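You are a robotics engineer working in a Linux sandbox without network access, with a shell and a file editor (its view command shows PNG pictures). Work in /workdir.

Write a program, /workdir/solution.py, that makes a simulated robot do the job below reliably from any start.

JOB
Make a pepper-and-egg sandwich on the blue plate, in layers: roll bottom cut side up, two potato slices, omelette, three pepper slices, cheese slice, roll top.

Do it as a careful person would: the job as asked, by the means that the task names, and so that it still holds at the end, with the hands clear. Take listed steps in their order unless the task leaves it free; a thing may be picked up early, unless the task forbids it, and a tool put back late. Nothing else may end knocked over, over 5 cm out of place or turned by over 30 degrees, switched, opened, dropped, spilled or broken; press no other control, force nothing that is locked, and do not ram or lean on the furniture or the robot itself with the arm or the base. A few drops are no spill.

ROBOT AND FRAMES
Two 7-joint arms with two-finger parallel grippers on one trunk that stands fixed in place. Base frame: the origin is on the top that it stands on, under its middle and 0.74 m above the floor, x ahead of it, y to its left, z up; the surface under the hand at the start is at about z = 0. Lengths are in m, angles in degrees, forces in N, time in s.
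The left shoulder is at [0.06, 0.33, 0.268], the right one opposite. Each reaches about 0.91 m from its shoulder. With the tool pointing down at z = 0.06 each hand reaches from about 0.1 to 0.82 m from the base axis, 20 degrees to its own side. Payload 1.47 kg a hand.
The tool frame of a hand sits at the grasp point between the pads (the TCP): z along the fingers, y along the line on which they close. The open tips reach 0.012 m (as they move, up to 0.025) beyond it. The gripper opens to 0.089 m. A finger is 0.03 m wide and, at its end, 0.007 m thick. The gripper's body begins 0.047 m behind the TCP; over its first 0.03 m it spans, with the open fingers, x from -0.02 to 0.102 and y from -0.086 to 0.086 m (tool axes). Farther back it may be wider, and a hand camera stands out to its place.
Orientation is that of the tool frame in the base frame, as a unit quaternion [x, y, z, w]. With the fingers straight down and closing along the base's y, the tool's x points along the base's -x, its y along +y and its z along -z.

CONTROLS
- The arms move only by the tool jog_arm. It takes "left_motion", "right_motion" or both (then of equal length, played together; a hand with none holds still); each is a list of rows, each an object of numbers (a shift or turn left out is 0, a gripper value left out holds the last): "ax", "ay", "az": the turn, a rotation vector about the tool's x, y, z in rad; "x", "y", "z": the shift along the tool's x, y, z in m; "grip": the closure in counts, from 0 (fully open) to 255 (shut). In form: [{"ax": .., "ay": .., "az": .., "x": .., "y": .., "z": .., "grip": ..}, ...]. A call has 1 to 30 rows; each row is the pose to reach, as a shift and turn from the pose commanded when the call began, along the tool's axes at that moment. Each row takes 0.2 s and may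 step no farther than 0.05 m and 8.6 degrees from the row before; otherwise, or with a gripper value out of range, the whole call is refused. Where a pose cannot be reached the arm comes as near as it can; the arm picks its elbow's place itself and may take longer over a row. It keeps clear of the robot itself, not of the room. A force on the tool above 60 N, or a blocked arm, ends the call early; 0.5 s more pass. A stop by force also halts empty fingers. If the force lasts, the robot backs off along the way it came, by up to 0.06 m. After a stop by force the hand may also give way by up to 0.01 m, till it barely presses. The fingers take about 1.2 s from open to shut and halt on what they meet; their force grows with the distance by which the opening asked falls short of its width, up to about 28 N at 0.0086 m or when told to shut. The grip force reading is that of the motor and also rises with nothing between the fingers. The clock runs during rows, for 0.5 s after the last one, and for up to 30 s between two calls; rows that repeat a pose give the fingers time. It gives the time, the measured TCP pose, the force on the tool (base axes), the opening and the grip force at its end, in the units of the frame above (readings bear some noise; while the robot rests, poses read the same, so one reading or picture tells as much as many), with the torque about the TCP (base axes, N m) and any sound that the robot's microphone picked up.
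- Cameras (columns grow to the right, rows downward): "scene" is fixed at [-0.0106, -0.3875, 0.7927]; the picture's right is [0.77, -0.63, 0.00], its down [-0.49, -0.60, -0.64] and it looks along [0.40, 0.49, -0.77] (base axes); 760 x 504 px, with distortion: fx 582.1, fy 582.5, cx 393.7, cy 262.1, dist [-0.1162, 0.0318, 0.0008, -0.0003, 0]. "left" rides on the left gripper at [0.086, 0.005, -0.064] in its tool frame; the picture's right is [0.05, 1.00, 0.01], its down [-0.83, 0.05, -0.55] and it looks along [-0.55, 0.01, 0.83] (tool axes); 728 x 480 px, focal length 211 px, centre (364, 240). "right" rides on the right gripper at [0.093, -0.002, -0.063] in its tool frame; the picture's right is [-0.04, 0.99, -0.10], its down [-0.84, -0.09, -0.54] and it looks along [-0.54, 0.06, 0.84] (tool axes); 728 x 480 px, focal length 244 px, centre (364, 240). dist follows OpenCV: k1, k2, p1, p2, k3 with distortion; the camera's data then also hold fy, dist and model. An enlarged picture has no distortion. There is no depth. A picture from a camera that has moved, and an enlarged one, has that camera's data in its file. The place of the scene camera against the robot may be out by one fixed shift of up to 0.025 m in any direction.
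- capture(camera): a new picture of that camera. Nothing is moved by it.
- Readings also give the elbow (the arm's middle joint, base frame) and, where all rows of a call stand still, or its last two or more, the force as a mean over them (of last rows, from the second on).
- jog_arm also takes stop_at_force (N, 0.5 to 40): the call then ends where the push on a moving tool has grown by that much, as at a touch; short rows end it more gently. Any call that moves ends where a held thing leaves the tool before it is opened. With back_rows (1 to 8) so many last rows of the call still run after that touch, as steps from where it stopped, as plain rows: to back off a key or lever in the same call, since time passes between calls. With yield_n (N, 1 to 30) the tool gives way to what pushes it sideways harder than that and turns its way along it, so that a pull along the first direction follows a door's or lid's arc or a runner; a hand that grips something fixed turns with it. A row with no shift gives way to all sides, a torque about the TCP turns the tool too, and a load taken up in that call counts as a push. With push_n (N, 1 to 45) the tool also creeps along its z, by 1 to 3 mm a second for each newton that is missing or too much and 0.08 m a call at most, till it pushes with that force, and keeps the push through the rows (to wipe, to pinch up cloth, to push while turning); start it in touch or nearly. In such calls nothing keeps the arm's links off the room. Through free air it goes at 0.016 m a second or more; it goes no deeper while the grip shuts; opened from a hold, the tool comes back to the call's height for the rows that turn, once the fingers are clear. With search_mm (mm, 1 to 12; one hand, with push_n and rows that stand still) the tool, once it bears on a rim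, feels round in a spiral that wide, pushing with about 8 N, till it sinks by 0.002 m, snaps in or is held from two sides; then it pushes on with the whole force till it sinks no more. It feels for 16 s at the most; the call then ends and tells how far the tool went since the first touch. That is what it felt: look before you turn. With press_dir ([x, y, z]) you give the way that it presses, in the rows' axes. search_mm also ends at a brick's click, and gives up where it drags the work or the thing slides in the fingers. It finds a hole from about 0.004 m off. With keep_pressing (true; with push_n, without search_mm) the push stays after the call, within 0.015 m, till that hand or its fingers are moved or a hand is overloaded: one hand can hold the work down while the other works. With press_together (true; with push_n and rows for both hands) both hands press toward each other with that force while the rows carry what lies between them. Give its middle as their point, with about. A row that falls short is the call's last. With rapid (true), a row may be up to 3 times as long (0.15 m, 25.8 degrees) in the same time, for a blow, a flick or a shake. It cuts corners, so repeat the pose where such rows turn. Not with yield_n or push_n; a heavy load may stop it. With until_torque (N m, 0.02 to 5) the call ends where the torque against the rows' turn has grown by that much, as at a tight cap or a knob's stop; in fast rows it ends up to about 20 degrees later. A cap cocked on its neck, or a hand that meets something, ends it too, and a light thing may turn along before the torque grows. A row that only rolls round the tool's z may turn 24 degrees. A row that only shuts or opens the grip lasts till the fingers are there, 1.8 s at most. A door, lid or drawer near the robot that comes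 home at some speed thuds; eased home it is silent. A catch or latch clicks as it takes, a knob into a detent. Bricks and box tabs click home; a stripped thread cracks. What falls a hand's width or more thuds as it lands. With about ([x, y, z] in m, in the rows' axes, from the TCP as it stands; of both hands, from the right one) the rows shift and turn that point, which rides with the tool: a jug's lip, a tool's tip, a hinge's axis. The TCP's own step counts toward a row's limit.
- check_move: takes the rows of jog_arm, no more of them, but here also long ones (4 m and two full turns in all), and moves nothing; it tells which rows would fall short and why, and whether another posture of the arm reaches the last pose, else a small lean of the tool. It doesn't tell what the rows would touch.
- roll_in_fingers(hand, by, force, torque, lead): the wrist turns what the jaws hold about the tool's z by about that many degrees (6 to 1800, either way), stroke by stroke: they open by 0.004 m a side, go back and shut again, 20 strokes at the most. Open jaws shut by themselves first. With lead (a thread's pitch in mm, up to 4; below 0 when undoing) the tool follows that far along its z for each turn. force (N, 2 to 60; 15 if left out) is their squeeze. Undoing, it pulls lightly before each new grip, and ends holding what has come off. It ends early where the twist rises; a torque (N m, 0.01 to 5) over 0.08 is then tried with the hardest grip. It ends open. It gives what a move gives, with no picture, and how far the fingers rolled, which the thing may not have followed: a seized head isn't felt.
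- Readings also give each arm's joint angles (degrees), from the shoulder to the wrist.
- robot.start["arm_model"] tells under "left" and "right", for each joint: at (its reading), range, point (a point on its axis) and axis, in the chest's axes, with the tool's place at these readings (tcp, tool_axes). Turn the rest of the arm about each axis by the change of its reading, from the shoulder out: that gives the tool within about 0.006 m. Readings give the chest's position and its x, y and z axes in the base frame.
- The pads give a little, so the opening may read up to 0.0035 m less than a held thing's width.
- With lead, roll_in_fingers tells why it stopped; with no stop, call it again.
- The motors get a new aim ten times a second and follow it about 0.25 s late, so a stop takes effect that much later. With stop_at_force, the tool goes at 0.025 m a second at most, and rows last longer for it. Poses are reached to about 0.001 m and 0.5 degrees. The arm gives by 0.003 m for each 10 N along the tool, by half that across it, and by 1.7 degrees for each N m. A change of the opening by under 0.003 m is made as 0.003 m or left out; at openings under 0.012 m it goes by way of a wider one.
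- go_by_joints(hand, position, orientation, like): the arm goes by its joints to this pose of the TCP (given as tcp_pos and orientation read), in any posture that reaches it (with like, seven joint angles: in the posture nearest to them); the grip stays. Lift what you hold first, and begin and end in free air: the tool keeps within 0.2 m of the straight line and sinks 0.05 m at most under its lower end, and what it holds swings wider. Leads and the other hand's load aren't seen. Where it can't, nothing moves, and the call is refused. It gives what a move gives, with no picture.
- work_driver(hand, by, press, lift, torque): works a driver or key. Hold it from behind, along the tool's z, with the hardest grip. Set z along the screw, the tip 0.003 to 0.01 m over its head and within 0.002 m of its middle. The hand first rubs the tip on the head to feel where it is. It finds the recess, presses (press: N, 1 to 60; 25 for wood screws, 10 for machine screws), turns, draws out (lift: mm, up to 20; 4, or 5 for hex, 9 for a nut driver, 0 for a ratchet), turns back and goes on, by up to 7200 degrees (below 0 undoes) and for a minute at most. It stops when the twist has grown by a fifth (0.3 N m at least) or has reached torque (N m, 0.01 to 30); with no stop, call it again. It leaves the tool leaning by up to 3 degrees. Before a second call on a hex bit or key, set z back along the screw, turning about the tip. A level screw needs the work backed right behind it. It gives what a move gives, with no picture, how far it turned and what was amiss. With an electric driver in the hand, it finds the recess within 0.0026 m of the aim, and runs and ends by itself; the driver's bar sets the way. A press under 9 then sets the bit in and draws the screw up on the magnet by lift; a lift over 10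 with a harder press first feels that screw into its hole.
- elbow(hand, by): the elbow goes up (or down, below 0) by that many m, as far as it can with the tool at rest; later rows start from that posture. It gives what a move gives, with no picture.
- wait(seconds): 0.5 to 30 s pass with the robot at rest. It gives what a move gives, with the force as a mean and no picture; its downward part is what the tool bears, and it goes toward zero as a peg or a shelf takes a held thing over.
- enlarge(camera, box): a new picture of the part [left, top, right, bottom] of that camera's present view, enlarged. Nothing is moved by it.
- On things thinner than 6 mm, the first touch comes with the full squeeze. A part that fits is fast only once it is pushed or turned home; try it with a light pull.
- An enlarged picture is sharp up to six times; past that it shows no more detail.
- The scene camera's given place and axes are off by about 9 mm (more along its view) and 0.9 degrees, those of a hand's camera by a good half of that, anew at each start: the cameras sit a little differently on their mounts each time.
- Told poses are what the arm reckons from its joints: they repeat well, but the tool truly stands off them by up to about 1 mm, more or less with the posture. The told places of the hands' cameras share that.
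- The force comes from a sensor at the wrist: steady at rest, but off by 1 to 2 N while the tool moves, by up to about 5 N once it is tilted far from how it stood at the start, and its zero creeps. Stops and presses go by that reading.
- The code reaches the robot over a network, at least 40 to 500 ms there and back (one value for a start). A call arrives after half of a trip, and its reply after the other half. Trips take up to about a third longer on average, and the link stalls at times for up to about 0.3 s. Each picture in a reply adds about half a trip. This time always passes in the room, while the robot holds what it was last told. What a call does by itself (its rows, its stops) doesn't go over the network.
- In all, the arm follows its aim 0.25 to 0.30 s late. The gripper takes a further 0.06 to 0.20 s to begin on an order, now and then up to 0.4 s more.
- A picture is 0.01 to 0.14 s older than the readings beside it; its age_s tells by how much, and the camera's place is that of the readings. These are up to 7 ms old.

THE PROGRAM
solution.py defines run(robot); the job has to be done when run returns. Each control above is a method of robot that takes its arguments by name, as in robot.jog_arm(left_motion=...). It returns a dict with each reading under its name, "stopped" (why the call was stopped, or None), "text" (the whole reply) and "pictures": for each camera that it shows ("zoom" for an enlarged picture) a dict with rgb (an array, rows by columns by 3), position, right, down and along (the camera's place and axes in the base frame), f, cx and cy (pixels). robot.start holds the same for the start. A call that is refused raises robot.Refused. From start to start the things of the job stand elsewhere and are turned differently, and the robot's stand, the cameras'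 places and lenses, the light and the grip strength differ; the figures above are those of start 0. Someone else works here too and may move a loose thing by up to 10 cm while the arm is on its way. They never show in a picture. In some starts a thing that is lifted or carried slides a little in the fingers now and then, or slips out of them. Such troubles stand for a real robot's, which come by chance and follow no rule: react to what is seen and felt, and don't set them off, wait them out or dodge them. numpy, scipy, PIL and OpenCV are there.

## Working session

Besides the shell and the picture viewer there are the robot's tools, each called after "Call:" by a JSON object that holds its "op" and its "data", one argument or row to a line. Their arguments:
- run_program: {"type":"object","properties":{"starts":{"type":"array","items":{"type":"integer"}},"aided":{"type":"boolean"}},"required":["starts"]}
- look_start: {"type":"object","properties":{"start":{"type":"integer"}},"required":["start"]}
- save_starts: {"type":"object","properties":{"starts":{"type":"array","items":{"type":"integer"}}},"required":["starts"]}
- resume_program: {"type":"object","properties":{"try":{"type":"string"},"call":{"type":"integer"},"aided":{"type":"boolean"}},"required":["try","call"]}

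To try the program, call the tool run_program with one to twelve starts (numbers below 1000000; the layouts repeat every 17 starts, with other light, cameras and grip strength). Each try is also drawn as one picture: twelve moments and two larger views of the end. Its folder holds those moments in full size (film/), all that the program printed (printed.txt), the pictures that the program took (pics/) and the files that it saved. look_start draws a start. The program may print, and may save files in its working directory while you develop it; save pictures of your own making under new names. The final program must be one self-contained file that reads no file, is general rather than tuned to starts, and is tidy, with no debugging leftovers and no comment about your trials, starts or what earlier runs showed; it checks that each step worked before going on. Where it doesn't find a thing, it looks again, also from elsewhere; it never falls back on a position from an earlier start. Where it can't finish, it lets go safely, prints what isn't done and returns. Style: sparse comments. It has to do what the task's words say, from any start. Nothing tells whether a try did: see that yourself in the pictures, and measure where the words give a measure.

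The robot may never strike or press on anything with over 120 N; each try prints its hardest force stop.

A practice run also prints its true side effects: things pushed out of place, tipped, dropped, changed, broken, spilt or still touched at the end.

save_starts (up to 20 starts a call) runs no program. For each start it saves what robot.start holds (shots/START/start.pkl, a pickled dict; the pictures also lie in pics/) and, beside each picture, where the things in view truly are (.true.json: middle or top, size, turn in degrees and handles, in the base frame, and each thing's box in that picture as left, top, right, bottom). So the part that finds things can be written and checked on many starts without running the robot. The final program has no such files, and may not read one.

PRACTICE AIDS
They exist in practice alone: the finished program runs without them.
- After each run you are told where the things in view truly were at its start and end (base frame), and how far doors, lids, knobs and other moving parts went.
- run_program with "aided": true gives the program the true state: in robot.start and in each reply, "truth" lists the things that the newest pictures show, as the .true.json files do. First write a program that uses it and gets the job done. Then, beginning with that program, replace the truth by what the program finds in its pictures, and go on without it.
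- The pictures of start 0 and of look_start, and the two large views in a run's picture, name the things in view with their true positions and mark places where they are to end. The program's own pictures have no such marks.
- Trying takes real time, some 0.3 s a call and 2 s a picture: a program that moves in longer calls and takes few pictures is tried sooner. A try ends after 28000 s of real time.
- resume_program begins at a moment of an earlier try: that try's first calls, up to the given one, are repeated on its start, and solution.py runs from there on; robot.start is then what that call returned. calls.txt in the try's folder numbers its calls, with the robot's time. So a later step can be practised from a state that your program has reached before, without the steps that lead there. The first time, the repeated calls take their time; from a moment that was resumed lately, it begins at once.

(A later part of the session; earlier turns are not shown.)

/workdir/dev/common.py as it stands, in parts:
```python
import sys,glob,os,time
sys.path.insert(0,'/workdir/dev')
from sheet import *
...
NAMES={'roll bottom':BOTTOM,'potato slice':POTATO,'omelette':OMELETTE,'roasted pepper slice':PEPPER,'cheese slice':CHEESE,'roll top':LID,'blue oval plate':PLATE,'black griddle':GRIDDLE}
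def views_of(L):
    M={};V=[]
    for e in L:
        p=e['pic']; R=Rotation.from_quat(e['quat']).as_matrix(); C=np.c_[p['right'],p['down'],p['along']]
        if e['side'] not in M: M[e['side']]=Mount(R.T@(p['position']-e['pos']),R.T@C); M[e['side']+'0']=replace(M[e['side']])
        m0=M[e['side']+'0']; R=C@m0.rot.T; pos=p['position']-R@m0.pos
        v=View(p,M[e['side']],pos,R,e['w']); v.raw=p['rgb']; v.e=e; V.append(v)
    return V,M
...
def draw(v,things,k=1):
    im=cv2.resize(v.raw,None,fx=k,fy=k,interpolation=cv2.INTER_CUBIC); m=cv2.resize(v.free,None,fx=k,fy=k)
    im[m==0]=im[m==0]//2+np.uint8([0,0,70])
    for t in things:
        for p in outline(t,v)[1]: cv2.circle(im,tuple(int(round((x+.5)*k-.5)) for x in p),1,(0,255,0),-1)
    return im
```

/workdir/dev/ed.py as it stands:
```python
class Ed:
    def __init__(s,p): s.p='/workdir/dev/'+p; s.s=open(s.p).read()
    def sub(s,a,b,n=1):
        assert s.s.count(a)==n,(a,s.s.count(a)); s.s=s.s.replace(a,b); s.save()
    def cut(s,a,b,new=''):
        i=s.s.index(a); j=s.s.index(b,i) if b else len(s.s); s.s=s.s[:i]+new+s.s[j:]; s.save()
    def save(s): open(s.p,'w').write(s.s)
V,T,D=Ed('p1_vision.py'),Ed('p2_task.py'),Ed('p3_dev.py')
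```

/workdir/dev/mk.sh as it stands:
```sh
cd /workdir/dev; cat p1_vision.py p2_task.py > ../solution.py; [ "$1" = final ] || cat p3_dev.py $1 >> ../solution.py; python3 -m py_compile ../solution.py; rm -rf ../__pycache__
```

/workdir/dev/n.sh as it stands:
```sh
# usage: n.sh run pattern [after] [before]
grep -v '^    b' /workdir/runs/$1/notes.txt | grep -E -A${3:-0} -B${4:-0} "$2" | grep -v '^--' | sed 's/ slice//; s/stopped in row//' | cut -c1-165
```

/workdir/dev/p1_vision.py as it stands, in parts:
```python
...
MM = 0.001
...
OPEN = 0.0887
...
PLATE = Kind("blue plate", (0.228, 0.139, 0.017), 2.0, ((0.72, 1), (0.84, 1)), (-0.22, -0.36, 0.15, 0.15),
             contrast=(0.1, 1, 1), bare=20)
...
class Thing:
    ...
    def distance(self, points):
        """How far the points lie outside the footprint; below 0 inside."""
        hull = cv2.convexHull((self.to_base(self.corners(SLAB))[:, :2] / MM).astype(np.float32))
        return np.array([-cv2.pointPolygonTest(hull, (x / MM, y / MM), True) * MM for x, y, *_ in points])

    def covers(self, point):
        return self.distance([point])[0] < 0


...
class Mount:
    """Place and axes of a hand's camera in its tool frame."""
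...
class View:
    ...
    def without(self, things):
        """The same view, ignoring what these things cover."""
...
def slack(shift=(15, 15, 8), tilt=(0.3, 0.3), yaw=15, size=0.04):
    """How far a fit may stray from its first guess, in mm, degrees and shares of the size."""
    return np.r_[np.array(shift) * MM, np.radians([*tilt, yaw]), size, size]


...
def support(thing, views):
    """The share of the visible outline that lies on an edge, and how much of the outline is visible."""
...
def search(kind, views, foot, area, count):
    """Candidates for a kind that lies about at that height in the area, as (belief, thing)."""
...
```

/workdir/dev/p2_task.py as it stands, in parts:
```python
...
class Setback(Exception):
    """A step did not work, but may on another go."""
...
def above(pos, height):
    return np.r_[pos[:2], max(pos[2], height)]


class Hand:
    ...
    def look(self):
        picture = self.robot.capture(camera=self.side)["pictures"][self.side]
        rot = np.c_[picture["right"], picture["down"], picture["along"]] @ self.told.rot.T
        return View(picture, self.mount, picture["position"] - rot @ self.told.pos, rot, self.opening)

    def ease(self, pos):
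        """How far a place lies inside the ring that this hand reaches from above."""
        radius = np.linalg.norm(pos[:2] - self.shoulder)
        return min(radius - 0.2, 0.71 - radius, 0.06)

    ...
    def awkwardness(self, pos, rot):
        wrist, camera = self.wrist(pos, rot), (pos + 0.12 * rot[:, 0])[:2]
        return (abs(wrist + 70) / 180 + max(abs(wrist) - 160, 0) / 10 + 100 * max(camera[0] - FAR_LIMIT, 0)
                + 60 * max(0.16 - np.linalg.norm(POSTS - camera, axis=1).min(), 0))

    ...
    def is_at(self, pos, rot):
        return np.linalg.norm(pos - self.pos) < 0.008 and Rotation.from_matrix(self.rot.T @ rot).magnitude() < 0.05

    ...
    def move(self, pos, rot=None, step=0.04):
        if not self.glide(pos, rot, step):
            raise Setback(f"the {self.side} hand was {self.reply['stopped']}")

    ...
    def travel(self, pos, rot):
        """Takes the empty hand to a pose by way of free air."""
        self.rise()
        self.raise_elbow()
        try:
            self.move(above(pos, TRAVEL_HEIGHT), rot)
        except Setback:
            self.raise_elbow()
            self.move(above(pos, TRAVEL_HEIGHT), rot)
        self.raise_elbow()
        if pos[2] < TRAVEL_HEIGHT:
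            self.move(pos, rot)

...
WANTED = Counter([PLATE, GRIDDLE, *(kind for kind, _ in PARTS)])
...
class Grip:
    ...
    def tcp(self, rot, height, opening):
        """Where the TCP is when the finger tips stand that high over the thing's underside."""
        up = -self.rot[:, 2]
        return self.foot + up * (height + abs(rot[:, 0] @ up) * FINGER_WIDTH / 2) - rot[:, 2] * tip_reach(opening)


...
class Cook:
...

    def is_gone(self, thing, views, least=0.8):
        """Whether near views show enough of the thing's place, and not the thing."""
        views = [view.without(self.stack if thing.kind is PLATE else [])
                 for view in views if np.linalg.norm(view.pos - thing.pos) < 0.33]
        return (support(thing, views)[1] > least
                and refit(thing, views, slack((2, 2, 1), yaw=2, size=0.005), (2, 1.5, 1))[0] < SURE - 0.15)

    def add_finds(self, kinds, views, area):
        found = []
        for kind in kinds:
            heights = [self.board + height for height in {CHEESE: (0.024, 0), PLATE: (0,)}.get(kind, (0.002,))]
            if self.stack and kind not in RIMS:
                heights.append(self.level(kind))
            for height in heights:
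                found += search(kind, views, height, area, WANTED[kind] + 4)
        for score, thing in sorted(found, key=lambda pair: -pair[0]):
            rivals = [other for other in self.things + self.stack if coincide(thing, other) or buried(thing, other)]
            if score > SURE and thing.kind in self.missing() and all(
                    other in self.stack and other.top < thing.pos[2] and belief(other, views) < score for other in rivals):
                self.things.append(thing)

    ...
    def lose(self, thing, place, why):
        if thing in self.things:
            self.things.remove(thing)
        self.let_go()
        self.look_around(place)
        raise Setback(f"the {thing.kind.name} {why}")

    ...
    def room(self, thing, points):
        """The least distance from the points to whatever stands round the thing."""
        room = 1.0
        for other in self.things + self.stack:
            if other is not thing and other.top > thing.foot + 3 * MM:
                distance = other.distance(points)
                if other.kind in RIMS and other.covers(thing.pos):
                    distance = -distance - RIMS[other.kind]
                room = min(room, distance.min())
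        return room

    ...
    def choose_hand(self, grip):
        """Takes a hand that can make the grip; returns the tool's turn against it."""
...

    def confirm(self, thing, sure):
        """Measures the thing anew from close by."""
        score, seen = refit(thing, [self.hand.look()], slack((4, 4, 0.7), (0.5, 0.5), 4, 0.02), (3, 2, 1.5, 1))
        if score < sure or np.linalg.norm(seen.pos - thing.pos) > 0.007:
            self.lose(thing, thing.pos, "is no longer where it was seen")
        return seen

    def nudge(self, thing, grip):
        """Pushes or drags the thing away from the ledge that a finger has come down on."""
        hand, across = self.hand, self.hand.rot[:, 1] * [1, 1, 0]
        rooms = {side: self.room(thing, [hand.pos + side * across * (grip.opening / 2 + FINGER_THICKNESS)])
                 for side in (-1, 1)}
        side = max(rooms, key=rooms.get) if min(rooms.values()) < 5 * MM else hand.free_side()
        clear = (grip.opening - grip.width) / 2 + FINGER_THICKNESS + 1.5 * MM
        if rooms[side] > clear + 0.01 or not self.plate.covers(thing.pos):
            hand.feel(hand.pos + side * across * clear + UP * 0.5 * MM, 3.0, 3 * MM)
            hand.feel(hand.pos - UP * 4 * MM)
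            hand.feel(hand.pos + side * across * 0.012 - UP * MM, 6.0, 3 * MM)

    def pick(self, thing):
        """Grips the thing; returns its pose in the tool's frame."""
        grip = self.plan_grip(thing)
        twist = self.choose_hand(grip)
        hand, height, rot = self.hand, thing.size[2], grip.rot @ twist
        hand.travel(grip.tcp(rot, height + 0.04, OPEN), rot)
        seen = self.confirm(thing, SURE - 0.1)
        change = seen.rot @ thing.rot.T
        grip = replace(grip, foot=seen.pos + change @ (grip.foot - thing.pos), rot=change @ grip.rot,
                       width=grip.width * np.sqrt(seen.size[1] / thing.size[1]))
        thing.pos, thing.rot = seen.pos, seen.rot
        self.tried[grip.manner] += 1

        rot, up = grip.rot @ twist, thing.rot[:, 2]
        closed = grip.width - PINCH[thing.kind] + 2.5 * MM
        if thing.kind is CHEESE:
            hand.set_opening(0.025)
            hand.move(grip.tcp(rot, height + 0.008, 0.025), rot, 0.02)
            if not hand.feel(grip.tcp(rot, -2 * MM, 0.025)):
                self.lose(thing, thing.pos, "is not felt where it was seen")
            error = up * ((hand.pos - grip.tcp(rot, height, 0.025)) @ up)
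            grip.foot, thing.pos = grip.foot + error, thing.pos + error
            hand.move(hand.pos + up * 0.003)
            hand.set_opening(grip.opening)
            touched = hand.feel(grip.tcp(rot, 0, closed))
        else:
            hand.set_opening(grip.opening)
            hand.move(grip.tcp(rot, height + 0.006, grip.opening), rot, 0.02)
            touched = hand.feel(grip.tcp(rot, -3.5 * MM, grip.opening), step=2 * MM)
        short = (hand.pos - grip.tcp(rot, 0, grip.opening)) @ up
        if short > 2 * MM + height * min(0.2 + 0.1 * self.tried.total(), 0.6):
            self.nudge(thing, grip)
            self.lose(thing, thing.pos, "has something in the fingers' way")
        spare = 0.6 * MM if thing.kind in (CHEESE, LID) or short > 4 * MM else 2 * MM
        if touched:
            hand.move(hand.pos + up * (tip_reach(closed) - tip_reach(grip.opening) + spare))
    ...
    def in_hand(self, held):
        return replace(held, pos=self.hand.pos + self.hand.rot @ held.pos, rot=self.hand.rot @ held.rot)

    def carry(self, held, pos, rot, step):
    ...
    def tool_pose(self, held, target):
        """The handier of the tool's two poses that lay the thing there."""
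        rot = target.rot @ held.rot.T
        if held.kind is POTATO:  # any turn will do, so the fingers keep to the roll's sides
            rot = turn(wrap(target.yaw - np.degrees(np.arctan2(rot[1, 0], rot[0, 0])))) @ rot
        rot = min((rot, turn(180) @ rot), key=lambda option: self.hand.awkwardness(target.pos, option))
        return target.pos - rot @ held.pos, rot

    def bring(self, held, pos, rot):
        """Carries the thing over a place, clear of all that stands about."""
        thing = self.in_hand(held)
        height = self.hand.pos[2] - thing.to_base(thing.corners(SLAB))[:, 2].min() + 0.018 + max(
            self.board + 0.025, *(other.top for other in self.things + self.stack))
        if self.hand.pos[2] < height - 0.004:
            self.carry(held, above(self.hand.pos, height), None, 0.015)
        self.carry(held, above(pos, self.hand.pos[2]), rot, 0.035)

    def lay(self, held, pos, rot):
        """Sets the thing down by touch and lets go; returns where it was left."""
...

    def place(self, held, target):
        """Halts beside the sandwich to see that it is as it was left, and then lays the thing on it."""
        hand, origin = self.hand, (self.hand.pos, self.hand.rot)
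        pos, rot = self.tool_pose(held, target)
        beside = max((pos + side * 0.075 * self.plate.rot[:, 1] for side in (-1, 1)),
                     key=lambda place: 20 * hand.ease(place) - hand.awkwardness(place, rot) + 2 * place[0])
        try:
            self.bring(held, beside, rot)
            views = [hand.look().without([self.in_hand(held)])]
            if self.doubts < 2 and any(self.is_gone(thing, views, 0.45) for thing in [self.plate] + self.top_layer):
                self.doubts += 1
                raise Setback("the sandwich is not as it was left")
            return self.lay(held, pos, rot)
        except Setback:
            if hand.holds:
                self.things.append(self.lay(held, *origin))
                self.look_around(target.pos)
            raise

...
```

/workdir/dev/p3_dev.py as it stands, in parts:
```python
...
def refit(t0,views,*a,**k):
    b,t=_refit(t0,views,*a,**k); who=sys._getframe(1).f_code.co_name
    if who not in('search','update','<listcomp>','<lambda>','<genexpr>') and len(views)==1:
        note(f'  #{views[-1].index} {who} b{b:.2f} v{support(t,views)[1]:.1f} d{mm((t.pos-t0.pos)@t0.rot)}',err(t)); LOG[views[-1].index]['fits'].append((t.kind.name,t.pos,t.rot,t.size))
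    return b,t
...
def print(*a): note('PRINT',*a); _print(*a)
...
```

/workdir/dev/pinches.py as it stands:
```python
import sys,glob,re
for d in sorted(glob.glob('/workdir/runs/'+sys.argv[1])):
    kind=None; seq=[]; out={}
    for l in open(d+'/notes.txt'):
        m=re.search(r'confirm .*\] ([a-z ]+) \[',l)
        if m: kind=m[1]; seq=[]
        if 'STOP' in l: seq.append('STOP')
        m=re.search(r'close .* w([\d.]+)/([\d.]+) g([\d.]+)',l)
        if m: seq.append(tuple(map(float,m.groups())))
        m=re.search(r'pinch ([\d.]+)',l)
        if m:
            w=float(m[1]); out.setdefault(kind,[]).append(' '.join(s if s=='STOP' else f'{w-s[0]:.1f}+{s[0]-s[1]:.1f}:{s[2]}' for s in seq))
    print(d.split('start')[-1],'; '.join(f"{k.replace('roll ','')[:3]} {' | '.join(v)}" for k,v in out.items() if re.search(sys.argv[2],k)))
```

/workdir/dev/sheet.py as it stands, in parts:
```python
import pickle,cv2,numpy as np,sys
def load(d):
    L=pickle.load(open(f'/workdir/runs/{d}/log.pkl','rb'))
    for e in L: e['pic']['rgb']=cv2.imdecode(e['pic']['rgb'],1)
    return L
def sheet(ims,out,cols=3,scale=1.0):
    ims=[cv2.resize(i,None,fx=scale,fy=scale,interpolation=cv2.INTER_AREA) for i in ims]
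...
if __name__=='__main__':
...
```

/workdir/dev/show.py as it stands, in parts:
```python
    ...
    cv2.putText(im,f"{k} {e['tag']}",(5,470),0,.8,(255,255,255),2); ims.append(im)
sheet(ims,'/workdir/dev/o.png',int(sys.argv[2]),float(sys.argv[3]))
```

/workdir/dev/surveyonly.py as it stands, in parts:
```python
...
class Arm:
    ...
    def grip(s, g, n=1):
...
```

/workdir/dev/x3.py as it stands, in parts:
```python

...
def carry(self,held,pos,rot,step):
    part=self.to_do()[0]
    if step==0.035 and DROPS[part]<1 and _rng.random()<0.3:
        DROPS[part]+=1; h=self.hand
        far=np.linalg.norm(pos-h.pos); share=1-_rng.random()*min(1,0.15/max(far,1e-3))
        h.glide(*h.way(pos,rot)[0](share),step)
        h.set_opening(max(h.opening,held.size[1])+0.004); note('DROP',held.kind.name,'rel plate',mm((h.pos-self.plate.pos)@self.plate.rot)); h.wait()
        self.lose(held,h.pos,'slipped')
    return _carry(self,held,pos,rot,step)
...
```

Call:
{"op": "run_program", "data": {
  "starts": [34,37,40,44,48,35],
  "aided": true
}}

```text
start 34: the program ran to its end; ended at 1173 s after 613 calls; force stops 0; side effects: none; picture: runs/026_start34/film.png
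truly, at the start (base frame, m): roll bottom middle [0.545, 0.188, 0.009], turned 91.0 degrees; potato slice middle [0.345, -0.279, 0.021], turned -19.0 degrees; potato slice middle [0.44, -0.273, 0.021], turned -7.0 degrees; omelette middle [0.261, -0.18, 0.023], turned 91.0 degrees; roasted pepper slice middle [0.33, -0.156, 0.02], turned -48.0 degrees; roasted pepper slice middle [0.376, -0.144, 0.02], turned 125.0 degrees; roasted pepper slice middle [0.446, -0.178, 0.02], turned -83.0 degrees; cheese slice middle [0.245, 0.243, 0.038], turned 107.0 degrees; roll top middle [0.169, 0.214, 0.019], turned 90.0 degrees; blue oval plate middle [0.312, 0.048, 0.02], turned -74.0 degrees; black griddle middle [0.339, -0.207, 0.018], turned 87.0 degrees; beech cutting board middle [0.34, 0.001, 0.006], turned -89.0 degrees; cheddar block middle [0.242, 0.247, 0.024], turned 97.0 degrees
truly, at the end (base frame, m): roll bottom middle [0.31, 0.048, 0.025], turned 105.0 degrees; potato slice middle [0.322, 0.011, 0.039], turned -73.0 degrees; potato slice middle [0.303, 0.08, 0.039], turned 17.0 degrees; omelette middle [0.309, 0.049, 0.052], turned 106.0 degrees; roasted pepper slice middle [0.32, 0.012, 0.064], turned 17.0 degrees; roasted pepper slice middle [0.31, 0.048, 0.064], turned -164.0 degrees; roasted pepper slice middle [0.297, 0.082, 0.064], turned -165.0 degrees; cheese slice middle [0.311, 0.047, 0.071], turned 105.0 degrees; roll top middle [0.365, 0.064, 0.037], turned 106.0 degrees; blue oval plate middle [0.312, 0.048, 0.02], turned -74.0 degrees; black griddle middle [0.339, -0.207, 0.017], turned 87.0 degrees; beech cutting board middle [0.34, 0.001, 0.006], turned -89.0 degrees; cheddar block middle [0.242, 0.247, 0.024], turned 98.0 degrees
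Not finished: no roll top is to be seen. Still to be laid: roll top.

start 37: the program ran to its end; ended at 656 s after 364 calls; force stops 0; side effects: none; picture: runs/026_start37/film.png
truly, at the start (base frame, m): roll bottom middle [0.398, 0.196, 0.016], turned 91.0 degrees; potato slice middle [0.371, -0.256, 0.017], turned 105.0 degrees; potato slice middle [0.443, -0.268, 0.017], turned -19.0 degrees; omelette middle [0.279, -0.233, 0.019], turned 90.0 degrees; roasted pepper slice middle [0.331, -0.16, 0.015], turned -76.0 degrees; roasted pepper slice middle [0.385, -0.179, 0.015], turned -89.0 degrees; roasted pepper slice middle [0.429, -0.133, 0.015], turned 135.0 degrees; cheese slice middle [0.222, 0.249, 0.035], turned -87.0 degrees; roll top middle [0.307, 0.277, 0.021], turned 111.0 degrees; blue oval plate middle [0.289, 0.052, 0.016], turned -101.0 degrees; black griddle middle [0.343, -0.217, 0.014], turned 104.0 degrees; beech cutting board middle [0.319, 0.016, 0.001], turned -85.0 degrees; cheddar block middle [0.222, 0.252, 0.02], turned 102.0 degrees
truly, at the end (base frame, m): roll bottom middle [0.276, 0.048, 0.021], turned 81.0 degrees; potato slice middle [0.28, 0.085, 0.035], turned -6.0 degrees; omelette middle [0.276, 0.048, 0.048], turned 80.0 degrees; roasted pepper slice middle [0.331, -0.16, 0.015], turned -76.0 degrees; roasted pepper slice middle [0.324, 0.055, 0.016], turned -90.0 degrees; roasted pepper slice middle [0.429, -0.133, 0.015], turned 135.0 degrees; cheese slice middle [0.222, 0.249, 0.035], turned -87.0 degrees; roll top middle [0.307, 0.277, 0.021], turned 111.0 degrees; blue oval plate middle [0.274, 0.051, 0.016], turned -100.0 degrees; black griddle middle [0.343, -0.217, 0.014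], turned 104.0 degrees; beech cutting board middle [0.319, 0.016, 0.001], turned -85.0 degrees; cheddar block middle [0.222, 0.252, 0.02], turned 102.0 degrees
Not finished: the pepper slice is no longer where it was seen. Still to be laid: pepper slice, pepper slice, pepper slice, cheese slice, roll top.

start 40: the program ran to its end; ended at 705 s after 400 calls; force stops 0; side effects: none; picture: runs/026_start40/film.png
truly, at the start (base frame, m): roll bottom middle [0.313, -0.407, 0.023], turned -173.0 degrees; potato slice middle [0.339, -0.327, 0.019], turned 120.0 degrees; potato slice middle [0.381, -0.26, 0.019], turned -76.0 degrees; omelette middle [0.393, 0.209, 0.018], turned -85.0 degrees; roasted pepper slice middle [0.25, -0.348, 0.019], turned -4.0 degrees; roasted pepper slice middle [0.261, -0.308, 0.019], turned -15.0 degrees; roasted pepper slice middle [0.251, -0.246, 0.019], turned 9.0 degrees; cheese slice middle [0.274, 0.156, 0.037], turned -108.0 degrees; roll top middle [0.459, 0.037, 0.024], turned -149.0 degrees; blue oval plate middle [0.301, -0.067, 0.019], turned -110.0 degrees; beech cutting board middle [0.336, -0.081, 0.004], turned -95.0 degrees; black griddle middle [0.305, -0.34, 0.016], turned 177.0 degrees; napkin middle [0.075, -0.577, 0.016], its own corners [[0.126, -0.554, -0.001], [0.166, -0.635, -0.001], [0.065, -0.645, -0.001], [0.008, -0.444, -0.001]], 33% lying open
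truly, at the end (base frame, m): roll bottom middle [0.301, -0.065, 0.024], turned -111.0 degrees; potato slice middle [0.288, -0.099, 0.038], turned 68.0 degrees; potato slice middle [0.314, -0.029, 0.038], turned -111.0 degrees; omelette middle [0.301, -0.066, 0.05], turned -111.0 degrees; roasted pepper slice middle [0.3, -0.065, 0.062], turned 160.0 degrees; roasted pepper slice middle [0.283, -0.097, 0.062], turned -20.0 degrees; roasted pepper slice middle [0.314, -0.031, 0.062], turned 161.0 degrees; cheese slice middle [0.303, -0.065, 0.069], turned -110.0 degrees; roll top middle [0.303, -0.066, 0.085], turned -110.0 degrees; blue oval plate middle [0.301, -0.067, 0.019], turned -110.0 degrees; beech cutting board middle [0.336, -0.081, 0.004], turned -95.0 degrees; black griddle middle [0.305, -0.34, 0.016], turned 177.0 degrees; cheddar block middle [0.276, 0.161, 0.022], turned 78.0 degrees; napkin middle [0.075, -0.577, 0.016], its own corners [[0.126, -0.554, -0.001], [0.166, -0.635, -0.001], [0.065, -0.645, -0.001], [0.008, -0.444, -0.001]], 33% lying open

start 44: the program ran to its end; ended at 969 s after 563 calls; force stops 0; side effects: none; picture: runs/026_start44/film.png
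truly, at the start (base frame, m): roll bottom middle [0.49, 0.315, 0.011], turned 37.0 degrees; potato slice middle [0.441, -0.333, 0.013], turned -48.0 degrees; potato slice middle [0.51, -0.335, 0.013], turned -142.0 degrees; omelette middle [0.352, -0.291, 0.015], turned 119.0 degrees; roasted pepper slice middle [0.39, -0.217, 0.011], turned -117.0 degrees; roasted pepper slice middle [0.451, -0.228, 0.011], turned -94.0 degrees; roasted pepper slice middle [0.51, -0.233, 0.011], turned -50.0 degrees; cheese slice middle [0.29, 0.18, 0.029], turned 0.0 degrees; roll top middle [0.227, -0.001, 0.013], turned 102.0 degrees; blue oval plate middle [0.374, -0.043, 0.011], turned -71.0 degrees; black griddle middle [0.421, -0.277, 0.01], turned 101.0 degrees; beech cutting board middle [0.394, -0.045, -0.003], turned -85.0 degrees; cheddar block middle [0.29, 0.183, 0.015], turned 160.0 degrees
truly, at the end (base frame, m): roll bottom middle [0.374, -0.041, 0.016], turned 110.0 degrees; potato slice middle [0.362, -0.006, 0.03], turned -158.0 degrees; omelette middle [0.375, -0.045, 0.044], turned 108.0 degrees; roasted pepper slice middle [0.354, -0.011, 0.055], turned 20.0 degrees; roasted pepper slice middle [0.383, -0.076, 0.055], turned -160.0 degrees; roasted pepper slice middle [0.368, -0.047, 0.055], turned 16.0 degrees; cheese slice middle [0.379, -0.04, 0.062], turned 110.0 degrees; roll top middle [0.374, -0.042, 0.078], turned 110.0 degrees; blue oval plate middle [0.374, -0.043, 0.011], turned -71.0 degrees; black griddle middle [0.421, -0.277, 0.01], turned 101.0 degrees; beech cutting board middle [0.394, -0.045, -0.003], turned -85.0 degrees; cheddar block middle [0.29, 0.183, 0.015], turned 160.0 degrees

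start 48: the program ran to its end; ended at 1212 s after 615 calls; force stops 0; side effects: sub omelette broken; sub pepper broken; picture: runs/026_start48/film.png
truly, at the start (base frame, m): roll bottom middle [0.436, 0.239, 0.012], turned -35.0 degrees; potato slice middle [0.343, -0.29, 0.013], turned -120.0 degrees; potato slice middle [0.41, -0.312, 0.013], turned -22.0 degrees; omelette middle [0.253, -0.256, 0.015], turned 89.0 degrees; roasted pepper slice middle [0.319, -0.198, 0.012], turned -82.0 degrees; roasted pepper slice middle [0.367, -0.191, 0.012], turned 112.0 degrees; roasted pepper slice middle [0.418, -0.155, 0.012], turned 105.0 degrees; cheese slice middle [0.229, 0.207, 0.03], turned 113.0 degrees; roll top middle [0.317, 0.23, 0.017], turned 98.0 degrees; blue oval plate middle [0.283, 0.022, 0.012], turned -102.0 degrees; black griddle middle [0.322, -0.243, 0.01], turned 97.0 degrees; cheddar block middle [0.224, 0.208, 0.015], turned 107.0 degrees; beech cutting board middle [0.312, -0.016, -0.002], turned -88.0 degrees
truly, at the end (base frame, m): roll bottom middle [0.248, 0.038, 0.034], turned -104.0 degrees; potato slice middle [0.289, -0.001, 0.014], turned 157.0 degrees; potato slice middle [0.297, 0.07, 0.014], turned -104.0 degrees; omelette middle [0.324, 0.026, 0.026], turned 80.0 degrees; roasted pepper slice middle [0.394, -0.051, 0.008], turned 167.0 degrees; roasted pepper slice middle [0.346, 0.019, 0.033], turned 164.0 degrees; cheese slice middle [0.398, 0.034, 0.006], turned 87.0 degrees; roll top middle [0.317, 0.23, 0.017], turned 98.0 degrees; blue oval plate middle [0.297, 0.027, 0.012], turned -104.0 degrees; black griddle middle [0.322, -0.243, 0.01], turned 97.0 degrees; cheddar block middle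 [0.224, 0.209, 0.015], turned 107.0 degrees; beech cutting board middle [0.312, -0.016, -0.002], turned -88.0 degrees
Not finished: no blue plate is to be seen. Still to be laid: pepper slice, cheese slice, roll top.

start 35: the program ran to its end; ended at 566 s after 320 calls; force stops 0; side effects: none; picture: runs/026_start35/film.png
truly, at the start (base frame, m): roll bottom middle [0.339, 0.295, 0.018], turned 87.0 degrees; potato slice middle [0.315, -0.305, 0.019], turned 137.0 degrees; potato slice middle [0.389, -0.345, 0.019], turned -23.0 degrees; omelette middle [0.237, -0.266, 0.021], turned 88.0 degrees; roasted pepper slice middle [0.318, -0.204, 0.018], turned -98.0 degrees; roasted pepper slice middle [0.363, -0.228, 0.018], turned -69.0 degrees; roasted pepper slice middle [0.406, -0.235, 0.018], turned 120.0 degrees; cheese slice middle [0.232, 0.186, 0.037], turned -99.0 degrees; roll top middle [0.461, -0.044, 0.02], turned 71.0 degrees; blue oval plate middle [0.287, -0.008, 0.018], turned -104.0 degrees; beech cutting board middle [0.305, -0.043, 0.004], turned -90.0 degrees; black griddle middle [0.306, -0.266, 0.016], turned 90.0 degrees; cheddar block middle [0.23, 0.187, 0.022], turned 92.0 degrees
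truly, at the end (base frame, m): roll bottom middle [0.288, -0.011, 0.023], turned 77.0 degrees; potato slice middle [0.281, -0.044, 0.037], turned 77.0 degrees; omelette middle [0.289, -0.008, 0.05], turned 76.0 degrees; roasted pepper slice middle [0.287, -0.01, 0.062], turned 166.0 degrees; roasted pepper slice middle [0.299, 0.025, 0.062], turned -13.0 degrees; roasted pepper slice middle [0.281, -0.045, 0.062], turned -13.0 degrees; cheese slice middle [0.287, -0.011, 0.069], turned -104.0 degrees; roll top middle [0.289, -0.012, 0.085], turned 77.0 degrees; blue oval plate middle [0.287, -0.008, 0.018], turned -103.0 degrees; beech cutting board middle [0.305, -0.043, 0.004], turned -90.0 degrees; black griddle middle [0.306, -0.266, 0.016], turned 90.0 degrees; cheddar block middle [0.23, 0.187, 0.022], turned 92.0 degrees
```

```bash
cd /workdir; cat > dev/ev.sh <<'E'
for d in /workdir/runs/$1; do echo -n "${d##*/}: "; grep -E '^(DROP|PRINT)' $d/notes.txt | sed -E 's/PRINT (Trying again: )?(the )?//; s/ slice//; s/rel plate//; s/\.[0-9]//g; s/is no longer where it was seen/moved/; s/has something in the fingers. way/blocked/; s/is not seen where it was laid/unseen/; s/sandwich is not as it was left/doubt/; s/ out of the fingers/!/' | grep -v 'slipped\.' | tr '\n' ' '; echo; done
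E
bash dev/ev.sh '026*'; bash dev/n.sh 026_start34 'DROP roll top' 5; bash dev/n.sh 026_start37 'DROP pepper' 22 | grep -v carry | cut -c1-130
```

```text
026_start34: DROP potato  [-68 -72 64] DROP omelette  [-41 -39 68] omelette moved. omelette blocked. DROP pepper  [-47 -74 83] DROP pepper  [34 -7 93] DROP cheese  [0 -50 88] DROP roll top  [-7 -26 105] roll top was not caught. roll top was not caught. Not finished: no roll top is to be seen. Still to be laid: roll top. 
026_start35: DROP roll bottom  [12 -72 67] DROP pepper  [23 -77 94] DROP roll top  [-2 -65 102] 
026_start37: DROP roll bottom  [13 -75 65] potato moved. DROP omelette  [-3 -57 65] DROP pepper  [-2 -24 84] pepper was not caught. pepper moved. pepper moved. pepper moved. pepper moved. pepper moved. pepper moved. pepper moved. Not finished: the pepper moved. Still to be laid: pepper slice, pepper slice, pepper slice, cheese slice, roll top. 
026_start40: roll bottom blocked. DROP omelette  [7 -74 65] DROP pepper  [-34 -65 95] DROP cheese  [1 -0 90] DROP roll top  [80 -95 96] 
026_start44: DROP potato  [-172 -21 64] potato moved. DROP potato  [-90 -38 68] DROP omelette  [-114 11 68] DROP pepper  [-0 -8 88] DROP pepper  [36 -48 96] DROP cheese  [52 -56 90] cheese blocked. cheese blocked. cheese blocked. cheese blocked. doubt. DROP roll top  [-1 -5 107] 
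026_start48: DROP roll bottom  [72 -84 63] roll bottom blocked. roll bottom blocked. roll bottom blocked. roll bottom blocked. DROP omelette  [-81 -63 67] DROP pepper  [-109 -76 92] DROP pepper  [-20 -102 94] cheese slipped!. cheese slipped!. cheese was not caught. cheese slipped!. cheese blocked. pepper moved. pepper blocked. Not finished: no blue plate is to be seen. Still to be laid: pepper, cheese slice, roll top. 
DROP roll top rel plate [-7.2 -26.7 105.8]
update [82, 83, 84]
PRINT Trying again: the roll top slipped.
update [85, 86, 87, 88, 89, 90, 91, 92]
GRIP left (0, -0.009) merit -38.9 gaps 9.5 lean -0
  #93 confirm b0.55 v1.0 d[0.1 0.6 0.2] roll top [363.5 64.6 59.8] y106 t44 s[157.9 57.5] ERR [-1.5 0.6 21.8] y1 t-85
DROP pepper rel plate [-2.8 -24.2 84.6]
update [42, 43, 44]
PRINT Trying again: the pepper slipped.
GRIP left (0, -0.009) merit -20.0 gaps 5.0 lean -0
  #45 confirm b0.56 v1.0 d[-0.2 0.7 -0.1] pepper [337.7 56.6 21.1] y89 t41 s[62.6 18.0] ERR [-0.3 1.6 5.1] y-0 t41
  feel True left [3.1 -0.8 3.1] t430.0 [352.3 64.0 37.6] w23.7/23.2 g0.1 Fz0.0
  #46 confirm b0.55 v0.7 d[-2.9 0.3 0.1] pepper [337.5 53.6 21.2] y86 t41 s[62.5 18.4] ERR [5.5 -1.4 5.2] y-3 t41
    close t432.8 [353.4 64.3 38.8] w13.6/14.0 g0.1 Fz-0.6
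    close t434.0 [353.6 64.4 38.9] w10.8/10.5 g1.1 Fz-2.8
  pinch 14.0 False t434.0 [353.6 64.4 38.9] w10.8/10.5 g1.1 Fz-2.8 left [ 13  33  20 110   9  75 -61]
  #47 is_gone b0.84 v1.0 d[0.2 0.9 -0.2] roll top [304.5 277.5 22.2] y111 t1 s[158.8 57.7] ERR [-2.5 0.5 1.2] y0 t1
update [47, 48, 49]
PRINT Trying again: the pepper was not caught.
GRIP left (90, -0.009) merit -41.7 gaps 5.0 lean -0
  #50 confirm b0.15 v1.0 d[-1.0 -3.2 0.1] pepper [326.2 55.1 17.3] y84 t0 s[63.1 18.1] ERR [2.2 0.1 1.3] y-6 t0
  #51 is_gone b0.84 v0.8 d[-0.4 1.1 0.3] cheese [220.0 247.7 37.5] y93 t0 s[126.2 50.4] ERR [-2.0 -1.3 2.5] y-0 t0
  #51 is_gone b0.83 v1.0 d[0.3 0.8 -0.0] roll top [304.4 277.7 22.3] y111 t1 s[158.9 57.7] ERR [-2.6 0.7 1.3] y0 t1
update [51, 52, 53]
PRINT Trying again: the pepper is no longer where it was seen.
GRIP left (90, -0.009) merit -41.3 gaps 5.0 lean -0
  #54 confirm b0.14 v1.0 d[-1.0 -2.3 0.1] pepper [325.4 55.3 17.3] y84 t0 s[63.0 18.0] ERR [1.4 0.3 1.3] y-6 t0
  #55 is_gone b0.86 v0.9 d[-0.2 0.9 0.3] cheese [220.2 247.9 37.6] y93 t0 s[126.2 50.4] ERR [-1.8 -1.1 2.6] y-0 t0
  #55 is_gone b0.83 v1.0 d[0.4 0.6 0.0] roll top [304.6 277.9 22.4] y111 t1 s[158.8 57.7] ERR [-2.4 0.9 1.4] y0 t1
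```

```bash
cd /workdir; cat > dev/multi.py <<'E'
import sys; sys.path.insert(0,'/workdir/dev')
from common import *
K={k.name:k for k in NAMES.values()}; ims=[]
for a in sys.argv[3:]:
    if '_' in a: L=load(a); V,M=views_of(L); nm=a[-2:]; continue
    k=int(a); v=V[k]; e=L[k]; v.mount=Mount(*e['mount'])
    im=draw(v,[Thing(K[n],p,r,s) for n,p,r,s in e['fits'] if n in K]) if 'raw' not in os.environ else v.raw.copy()
    im=(255*(im/255.)**0.7).astype(np.uint8)[:360,150:580].copy()
    cv2.putText(im,f"{nm}#{k} {e['tag']}",(5,350),0,.6,(255,255,255),2); ims.append(im)
sheet(ims,'/workdir/dev/o.png',int(sys.argv[1]),float(sys.argv[2]))
E
raw=1 python3 dev/multi.py 3 1.1 026_start34 82 83 84 026_start37 42 43 44; python3 - <<'E'
import pickle,numpy as np
for r,ks in (('34',(82,)),('37',(42,43,44))):
  L=pickle.load(open(f'/workdir/runs/026_start{r}/log.pkl','rb'))
  for t in L[ks[-1]]['truth']:
    if np.hypot(t['centre'][0]-0.31,t['centre'][1]-0.05)<0.1: print(r,t['name'],t['centre'],t['yaw'],t['tilt'])
E
```

```text
34 roll bottom [0.312, 0.048, 0.025] 106.0 0
34 potato slice [0.324, 0.012, 0.039] -73.0 0
34 potato slice [0.305, 0.081, 0.039] 17.0 0
34 omelette [0.312, 0.05, 0.052] 106.0 0
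34 roasted pepper slice [0.324, 0.014, 0.064] 18.0 0
34 roasted pepper slice [0.313, 0.049, 0.064] -164.0 0
34 roasted pepper slice [0.301, 0.084, 0.064] -164.0 0
34 cheese slice [0.312, 0.048, 0.071] 106.0 0
34 roll top [0.365, 0.064, 0.038] 105.0 129
34 blue oval plate [0.312, 0.048, 0.02] -74.0 0
34 beech cutting board [0.34, 0.001, 0.006] -89.0 0
37 roll bottom [0.29, 0.049, 0.021] 80.0 0
37 potato slice [0.284, 0.015, 0.035] 80.0 0
37 potato slice [0.295, 0.086, 0.035] -7.0 0
37 omelette [0.29, 0.049, 0.048] 80.0 0
37 roasted pepper slice [0.338, 0.055, 0.016] -91.0 0
37 blue oval plate [0.289, 0.052, 0.016] -101.0 0
37 beech cutting board [0.319, 0.016, 0.001] -85.0 0
```

View /workdir/dev/o.png

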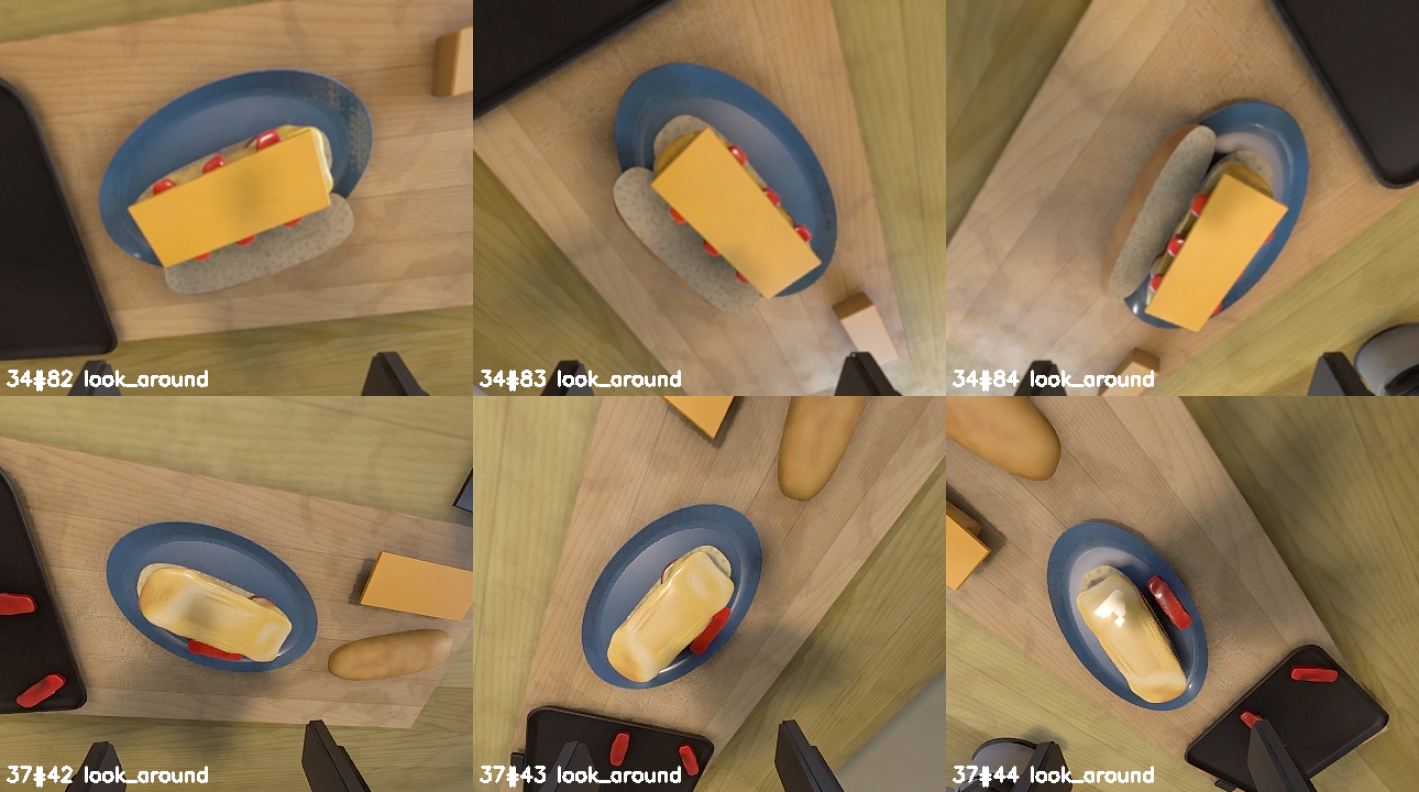

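```bash
cd /workdir; sed -n '/confirm.*cheese/,$p' runs/026_start48/notes.txt | grep -v -E '^    b|is_gone|update|^  pinch' | sed 's/ slice//' | cut -c1-135 | head -44; python3 dev/pinches.py '026_start48' . | sed -E 's/-[0-9.]+\+//g' | cut -c1-700
```

```text
  #72 confirm b0.81 v1.0 d[-0.3 -0.2 0.0] cheese [229.4 207.0 29.9] y112 t0 s[124.4 50.4] ERR [0.4 -0.0 -0.1] y-1 t0
  feel True left [-0.6 0.6 7.3] t738.1 [228.9 207.5 57.9] w24.8/25.0 g0.0 Fz0.0
  feel False left [0.2 0.5 0.4] t743.8 [229.7 207.4 51.1] w64.9/64.5 g0.1 Fz-0.5
  #73 confirm b0.79 v1.0 d[0.6 -0.2 -0.1] cheese [229.4 207.6 30.1] y113 t0 s[124.4 50.0] ERR [0.4 -0.4 0.1] y-0 t0
    close t746.1 [229.5 207.2 51.1] w50.0/47.2 g6.6 Fz-0.4
  carry [0.3 -0.3 0.0] t748.2 [229.8 206.9 101.3] w50.0/47.2 g6.8 Fz-1.1
  STOP stopped in row 11 (right hand): the held thing left the tool; the commanded t751.0 [365.6 16.6 100.2] w46.9/47.2 g0.0 Fz-0.8
PRINT Trying again: the cheese slipped out of the fingers.
GRIP right (0, 0) merit -62.0 gaps 9.5 lean -0
  #77 confirm b0.67 v1.0 d[0.5 0.1 0.2] cheese [383.2 37.2 16.3] y82 t15 s[123.9 47.9] ERR [-0.8 0.2 0.3] y0 t-140
  feel True left [3.3 -0.5 9.9] t785.2 [393.9 35.6 45.6] w25.2/25.0 g0.0 Fz0.0
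  feel False left [0.5 -0.1 0.1] t790.6 [392.1 35.9 39.3] w56.1/55.8 g0.0 Fz-0.4
  #78 confirm b0.64 v0.9 d[1.0 -0.9 0.1] cheese [385.1 37.9 19.5] y82 t15 s[123.9 47.4] ERR [0.1 0.9 3.5] y1 t-141
    close t792.7 [392.1 36.0 39.5] w44.5/43.9 g1.3 Fz0.7
PRINT Trying again: the cheese slipped out of the fingers.
GRIP right (0, 0.009) merit -51.0 gaps 6.0 lean -0
  #82 confirm b0.63 v1.0 d[0.5 1.0 0.2] cheese [386.8 36.1 14.9] y82 t13 s[124.8 48.7] ERR [-1.2 0.1 -0.1] y0 t-145
  feel True left [3.1 -0.7 11.1] t838.0 [393.8 25.5 45.9] w24.8/25.0 g0.4 Fz0.3
  feel False left [0.4 0.3 0.0] t843.4 [392.2 26.3 39.3] w53.7/53.8 g0.0 Fz-0.4
  #83 confirm b0.61 v0.8 d[1.5 -1.5 -0.2] cheese [389.5 37.2 18.7] y81 t13 s[123.5 47.8] ERR [0.5 1.2 3.7] y0 t-145
    close t845.3 [392.2 26.5 39.3] w44.9/45.1 g0.1 Fz-0.3
    close t846.7 [392.3 26.6 39.7] w42.2/41.6 g0.2 Fz1.0
PRINT Trying again: the cheese was not caught.
GRIP right (0, -0.009) merit -41.5 gaps 6.0 lean -0
  #87 confirm b0.66 v1.0 d[-0.1 0.8 0.3] cheese [390.7 34.4 12.7] y83 t13 s[125.7 50.5] ERR [-1.3 -1.6 -2.3] y1 t-146
  feel True left [2.9 -0.3 11.7] t890.8 [399.6 42.1 44.6] w25.2/25.0 g0.1 Fz-0.4
  feel False left [-0.0 -0.3 -0.3] t896.1 [397.8 41.9 37.4] w55.1/55.1 g0.0 Fz-0.3
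  #88 confirm b0.62 v0.9 d[2.6 -0.4 -0.4] cheese [392.4 36.7 17.2] y83 t13 s[124.7 48.5] ERR [0.4 0.7 2.2] y1 t-147
    close t898.3 [397.5 41.8 38.1] w46.9/46.6 g1.8 Fz1.9
PRINT Trying again: the cheese slipped out of the fingers.
GRIP right (0, -0.009) merit -30.2 gaps 9.5 lean -0
  #92 confirm b0.77 v1.0 d[0.3 -0.3 -0.2] cheese [397.9 33.0 5.5] y87 t0 s[125.1 50.9] ERR [0.9 -1.0 -0.5] y0 t-180
  feel True left [0.3 0.0 8.1] t943.1 [401.0 41.9 34.3] w25.2/25.0 g0.0 Fz0.0
  feel True left [0.2 -0.1 7.3] t947.9 [400.9 41.8 34.2] w61.2/61.1 g0.1 Fz0.3
  feel False left [-0.1 0.6 0.2] t949.7 [414.7 41.7 34.9] w61.2/61.1 g0.1 Fz-0.7
  feel False left [0.0 -0.7 0.2] t951.1 [414.7 41.0 31.1] w61.2/61.1 g0.2 Fz-0.8
  feel False left [-0.3 0.6 -0.1] t952.9 [426.4 41.0 30.0] w61.2/61.1 g0.1 Fz-0.6
PRINT Trying again: the cheese has something in the fingers' way.
GRIP left (90, 0.009) merit -49.8 gaps 5.0 lean -0
  #96 confirm b0.21 v1.0 d[-6.8 -4.6 0.2] pepper [339.5 46.3 14.4] y85 t0 s[63.5 17.9] ERR [4.5 -7.7 1.4] y0 t0
PRINT Trying again: the pepper is no longer where it was seen.
GRIP left (0, 0.009) merit -36.4 gaps 5.0 lean -0
  #100 confirm b0.73 v1.0 d[1.4 -0.7 -0.2] pepper [335.7 55.2 12.7] y84 t0 s[62.1 17.6] ERR [0.7 1.2 -0.3] y-1 t0
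  feel True left [0.0 -1.3 24.2] t1025.7 [334.8 45.0 54.2] w23.5/22.8 g0.5 Fz3.7
48 bot 2.4:6.7 | 2.7:5.9; pot 2.4:4.4 | 2.5:5.2; ome 3.2:10.3 2.4:7.0 | 2.2:5.1; pep 2.9:7.0 1.7:5.3 | 2.3:6.4 | 2.8:7.4 | 2.5:6.1 | 3.3:8.9 2.5:5.9; che 2.8:6.6 | 0.6:1.3 | 0.2+-0.2:0.1 2.9+0.6:0.2 | 0.3:1.8
```

```bash
cd /workdir/dev; python3 - <<'E'
from ed import *
T.cut('    def place(self','        except Setback:\n            if hand.holds','''    def place(self, held, target):
        """Sees that the plate is still there and lays the thing on it. If the thing comes off the sandwich,
        the hand first goes aside to see that the layer under it is in order."""
        hand, origin = self.hand, (self.hand.pos, self.hand.rot)
        pos, rot = self.tool_pose(held, target)
        halt, watched = pos, [self.plate]
        if self.top_layer and self.plate.covers(self.in_hand(held).pos):
            halt = max((pos + side * 0.075 * self.plate.rot[:, 1] for side in (-1, 1)),
                       key=lambda place: 20 * hand.ease(place) - hand.awkwardness(place, rot) + 2 * place[0])
            watched += self.top_layer
        try:
            self.bring(held, halt, rot)
            views = [hand.look().without([self.in_hand(held)])]
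            if self.doubts < 2 and any(self.is_gone(thing, views, 0.4) for thing in watched):
                self.doubts += 1
                raise Setback("the sandwich is not as it was left")
            return self.lay(held, pos, rot)
''')
T.sub('''        self.carry(held, above(pos, self.hand.pos[2]), rot, 0.035)
''','''        if not self.hand.is_at(above(pos, self.hand.pos[2]), rot):
            self.carry(held, above(pos, self.hand.pos[2]), rot, 0.035)
''')
T.sub('''        views = [view.without(self.stack if thing.kind is PLATE else [])
                 for view in views if np.linalg.norm(view.pos - thing.pos) < 0.33]
''','''        views = self.unhidden([view for view in views if np.linalg.norm(view.pos - thing.pos) < 0.33], thing.top)
''')
T.sub('''    def is_gone(self''','''    def unhidden(self, views, height):
        """The views without those layers of the sandwich that may hide a thing at that height."""
        return [view.without([thing for thing in self.stack if thing.top > height + 3 * MM]) for view in views]

    def is_gone(self''')
T.sub('found += search(kind, views, height, area, WANTED[kind] + 4)','found += search(kind, self.unhidden(views, height + kind.size[2]), height, area, WANTED[kind] + 4)')
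T.sub('''                room = min(room, distance.min())''','''                room = min(room, max(distance.min(), (thing.foot - other.top) / 3))''')
T.cut('    def confirm','    def nudge','''    def confirm(self, thing, sure):
        """Measures the thing anew from close by, unless the sandwich hides it."""
        views = self.unhidden([self.hand.look()], thing.top)
        if support(thing, views)[1] < 0.4:
            return thing
        score, seen = refit(thing, views, slack((4, 4, 0.7), (0.5, 0.5), 4, 0.02), (3, 2, 1.5, 1))
        if score < sure or np.linalg.norm(seen.pos - thing.pos) > 0.007:
            self.lose(thing, thing.pos, "is no longer where it was seen")
        return seen

    def clear_height(self, thing):
        """How far over the thing's underside open fingers are clear of it and of the sandwich beside it."""
        return max([thing.size[2]] + [other.top - thing.foot + 0.05 * np.sin(np.radians(thing.tilt))
                                      for other in self.stack if other.distance([thing.pos])[0] < 0.06])

''')
T.sub('''        hand.travel(grip.tcp(rot, height + 0.04, OPEN), rot)
''','''        clear = self.clear_height(thing)
        hand.travel(grip.tcp(rot, max(height + 0.04, clear + 0.015), OPEN), rot)
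''')
T.sub('hand.move(grip.tcp(rot, height + 0.008, 0.025), rot, 0.02)','hand.move(grip.tcp(rot, clear + 0.008, 0.025), rot, 0.02)')
T.sub('hand.move(grip.tcp(rot, height + 0.006, grip.opening), rot, 0.02)','hand.move(grip.tcp(rot, clear + 0.006, grip.opening), rot, 0.02)')
E
sed -i 's/_rng.random()<0.3/_rng.random()<0.5/; s/min(1,0.15\/max/min(1,0.2\/max/' x3.py; bash mk.sh x3.py; sed -n '/def pick/,/def in_hand/p' p2_task.py
```

```text
    def pick(self, thing):
        """Grips the thing; returns its pose in the tool's frame."""
        grip = self.plan_grip(thing)
        twist = self.choose_hand(grip)
        hand, height, rot = self.hand, thing.size[2], grip.rot @ twist
        clear = self.clear_height(thing)
        hand.travel(grip.tcp(rot, max(height + 0.04, clear + 0.015), OPEN), rot)
        seen = self.confirm(thing, SURE - 0.1)
        change = seen.rot @ thing.rot.T
        grip = replace(grip, foot=seen.pos + change @ (grip.foot - thing.pos), rot=change @ grip.rot,
                       width=grip.width * np.sqrt(seen.size[1] / thing.size[1]))
        thing.pos, thing.rot = seen.pos, seen.rot
        self.tried[grip.manner] += 1

        rot, up = grip.rot @ twist, thing.rot[:, 2]
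        closed = grip.width - PINCH[thing.kind] + 2.5 * MM
        if thing.kind is CHEESE:
            hand.set_opening(0.025)
            hand.move(grip.tcp(rot, clear + 0.008, 0.025), rot, 0.02)
            if not hand.feel(grip.tcp(rot, -2 * MM, 0.025)):
                self.lose(thing, thing.pos, "is not felt where it was seen")
            error = up * ((hand.pos - grip.tcp(rot, height, 0.025)) @ up)
            grip.foot, thing.pos = grip.foot + error, thing.pos + error
            hand.move(hand.pos + up * 0.003)
            hand.set_opening(grip.opening)
            touched = hand.feel(grip.tcp(rot, 0, closed))
        else:
            hand.set_opening(grip.opening)
            hand.move(grip.tcp(rot, clear + 0.006, grip.opening), rot, 0.02)
            touched = hand.feel(grip.tcp(rot, -3.5 * MM, grip.opening), step=2 * MM)
        short = (hand.pos - grip.tcp(rot, 0, grip.opening)) @ up
        if short > 2 * MM + height * min(0.2 + 0.1 * self.tried.total(), 0.6):
            self.nudge(thing, grip)
            self.lose(thing, thing.pos, "has something in the fingers' way")
        spare = 0.6 * MM if thing.kind in (CHEESE, LID) or short > 4 * MM else 2 * MM
        if touched:
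            hand.move(hand.pos + up * (tip_reach(closed) - tip_reach(grip.opening) + spare))
        elif thing.kind is not CHEESE:
            hand.move(grip.tcp(rot, spare, closed))
        self.confirm(thing, SURE - 0.25)
        if not hand.pinch(grip.width - PINCH[thing.kind]):
            hand.set_opening(grip.opening)
            self.lose(thing, thing.pos, "was not caught")
        self.things.remove(thing)
        return replace(thing, pos=hand.rot.T @ (thing.pos - hand.pos) * [1, 0, 1], rot=hand.rot.T @ thing.rot)

    # -------- placing

    def in_hand(self, held):
```

```bash
cd /workdir/dev; python3 - <<'E'
from ed import *
T.sub('''        self.tried[grip.manner] += 1

''','''
''')
T.sub('''        twist = self.choose_hand(grip)
''','''        self.tried[grip.manner] += 1
        twist = self.choose_hand(grip)
''')
E
bash mk.sh x3.py
```

```text
(no output)
```

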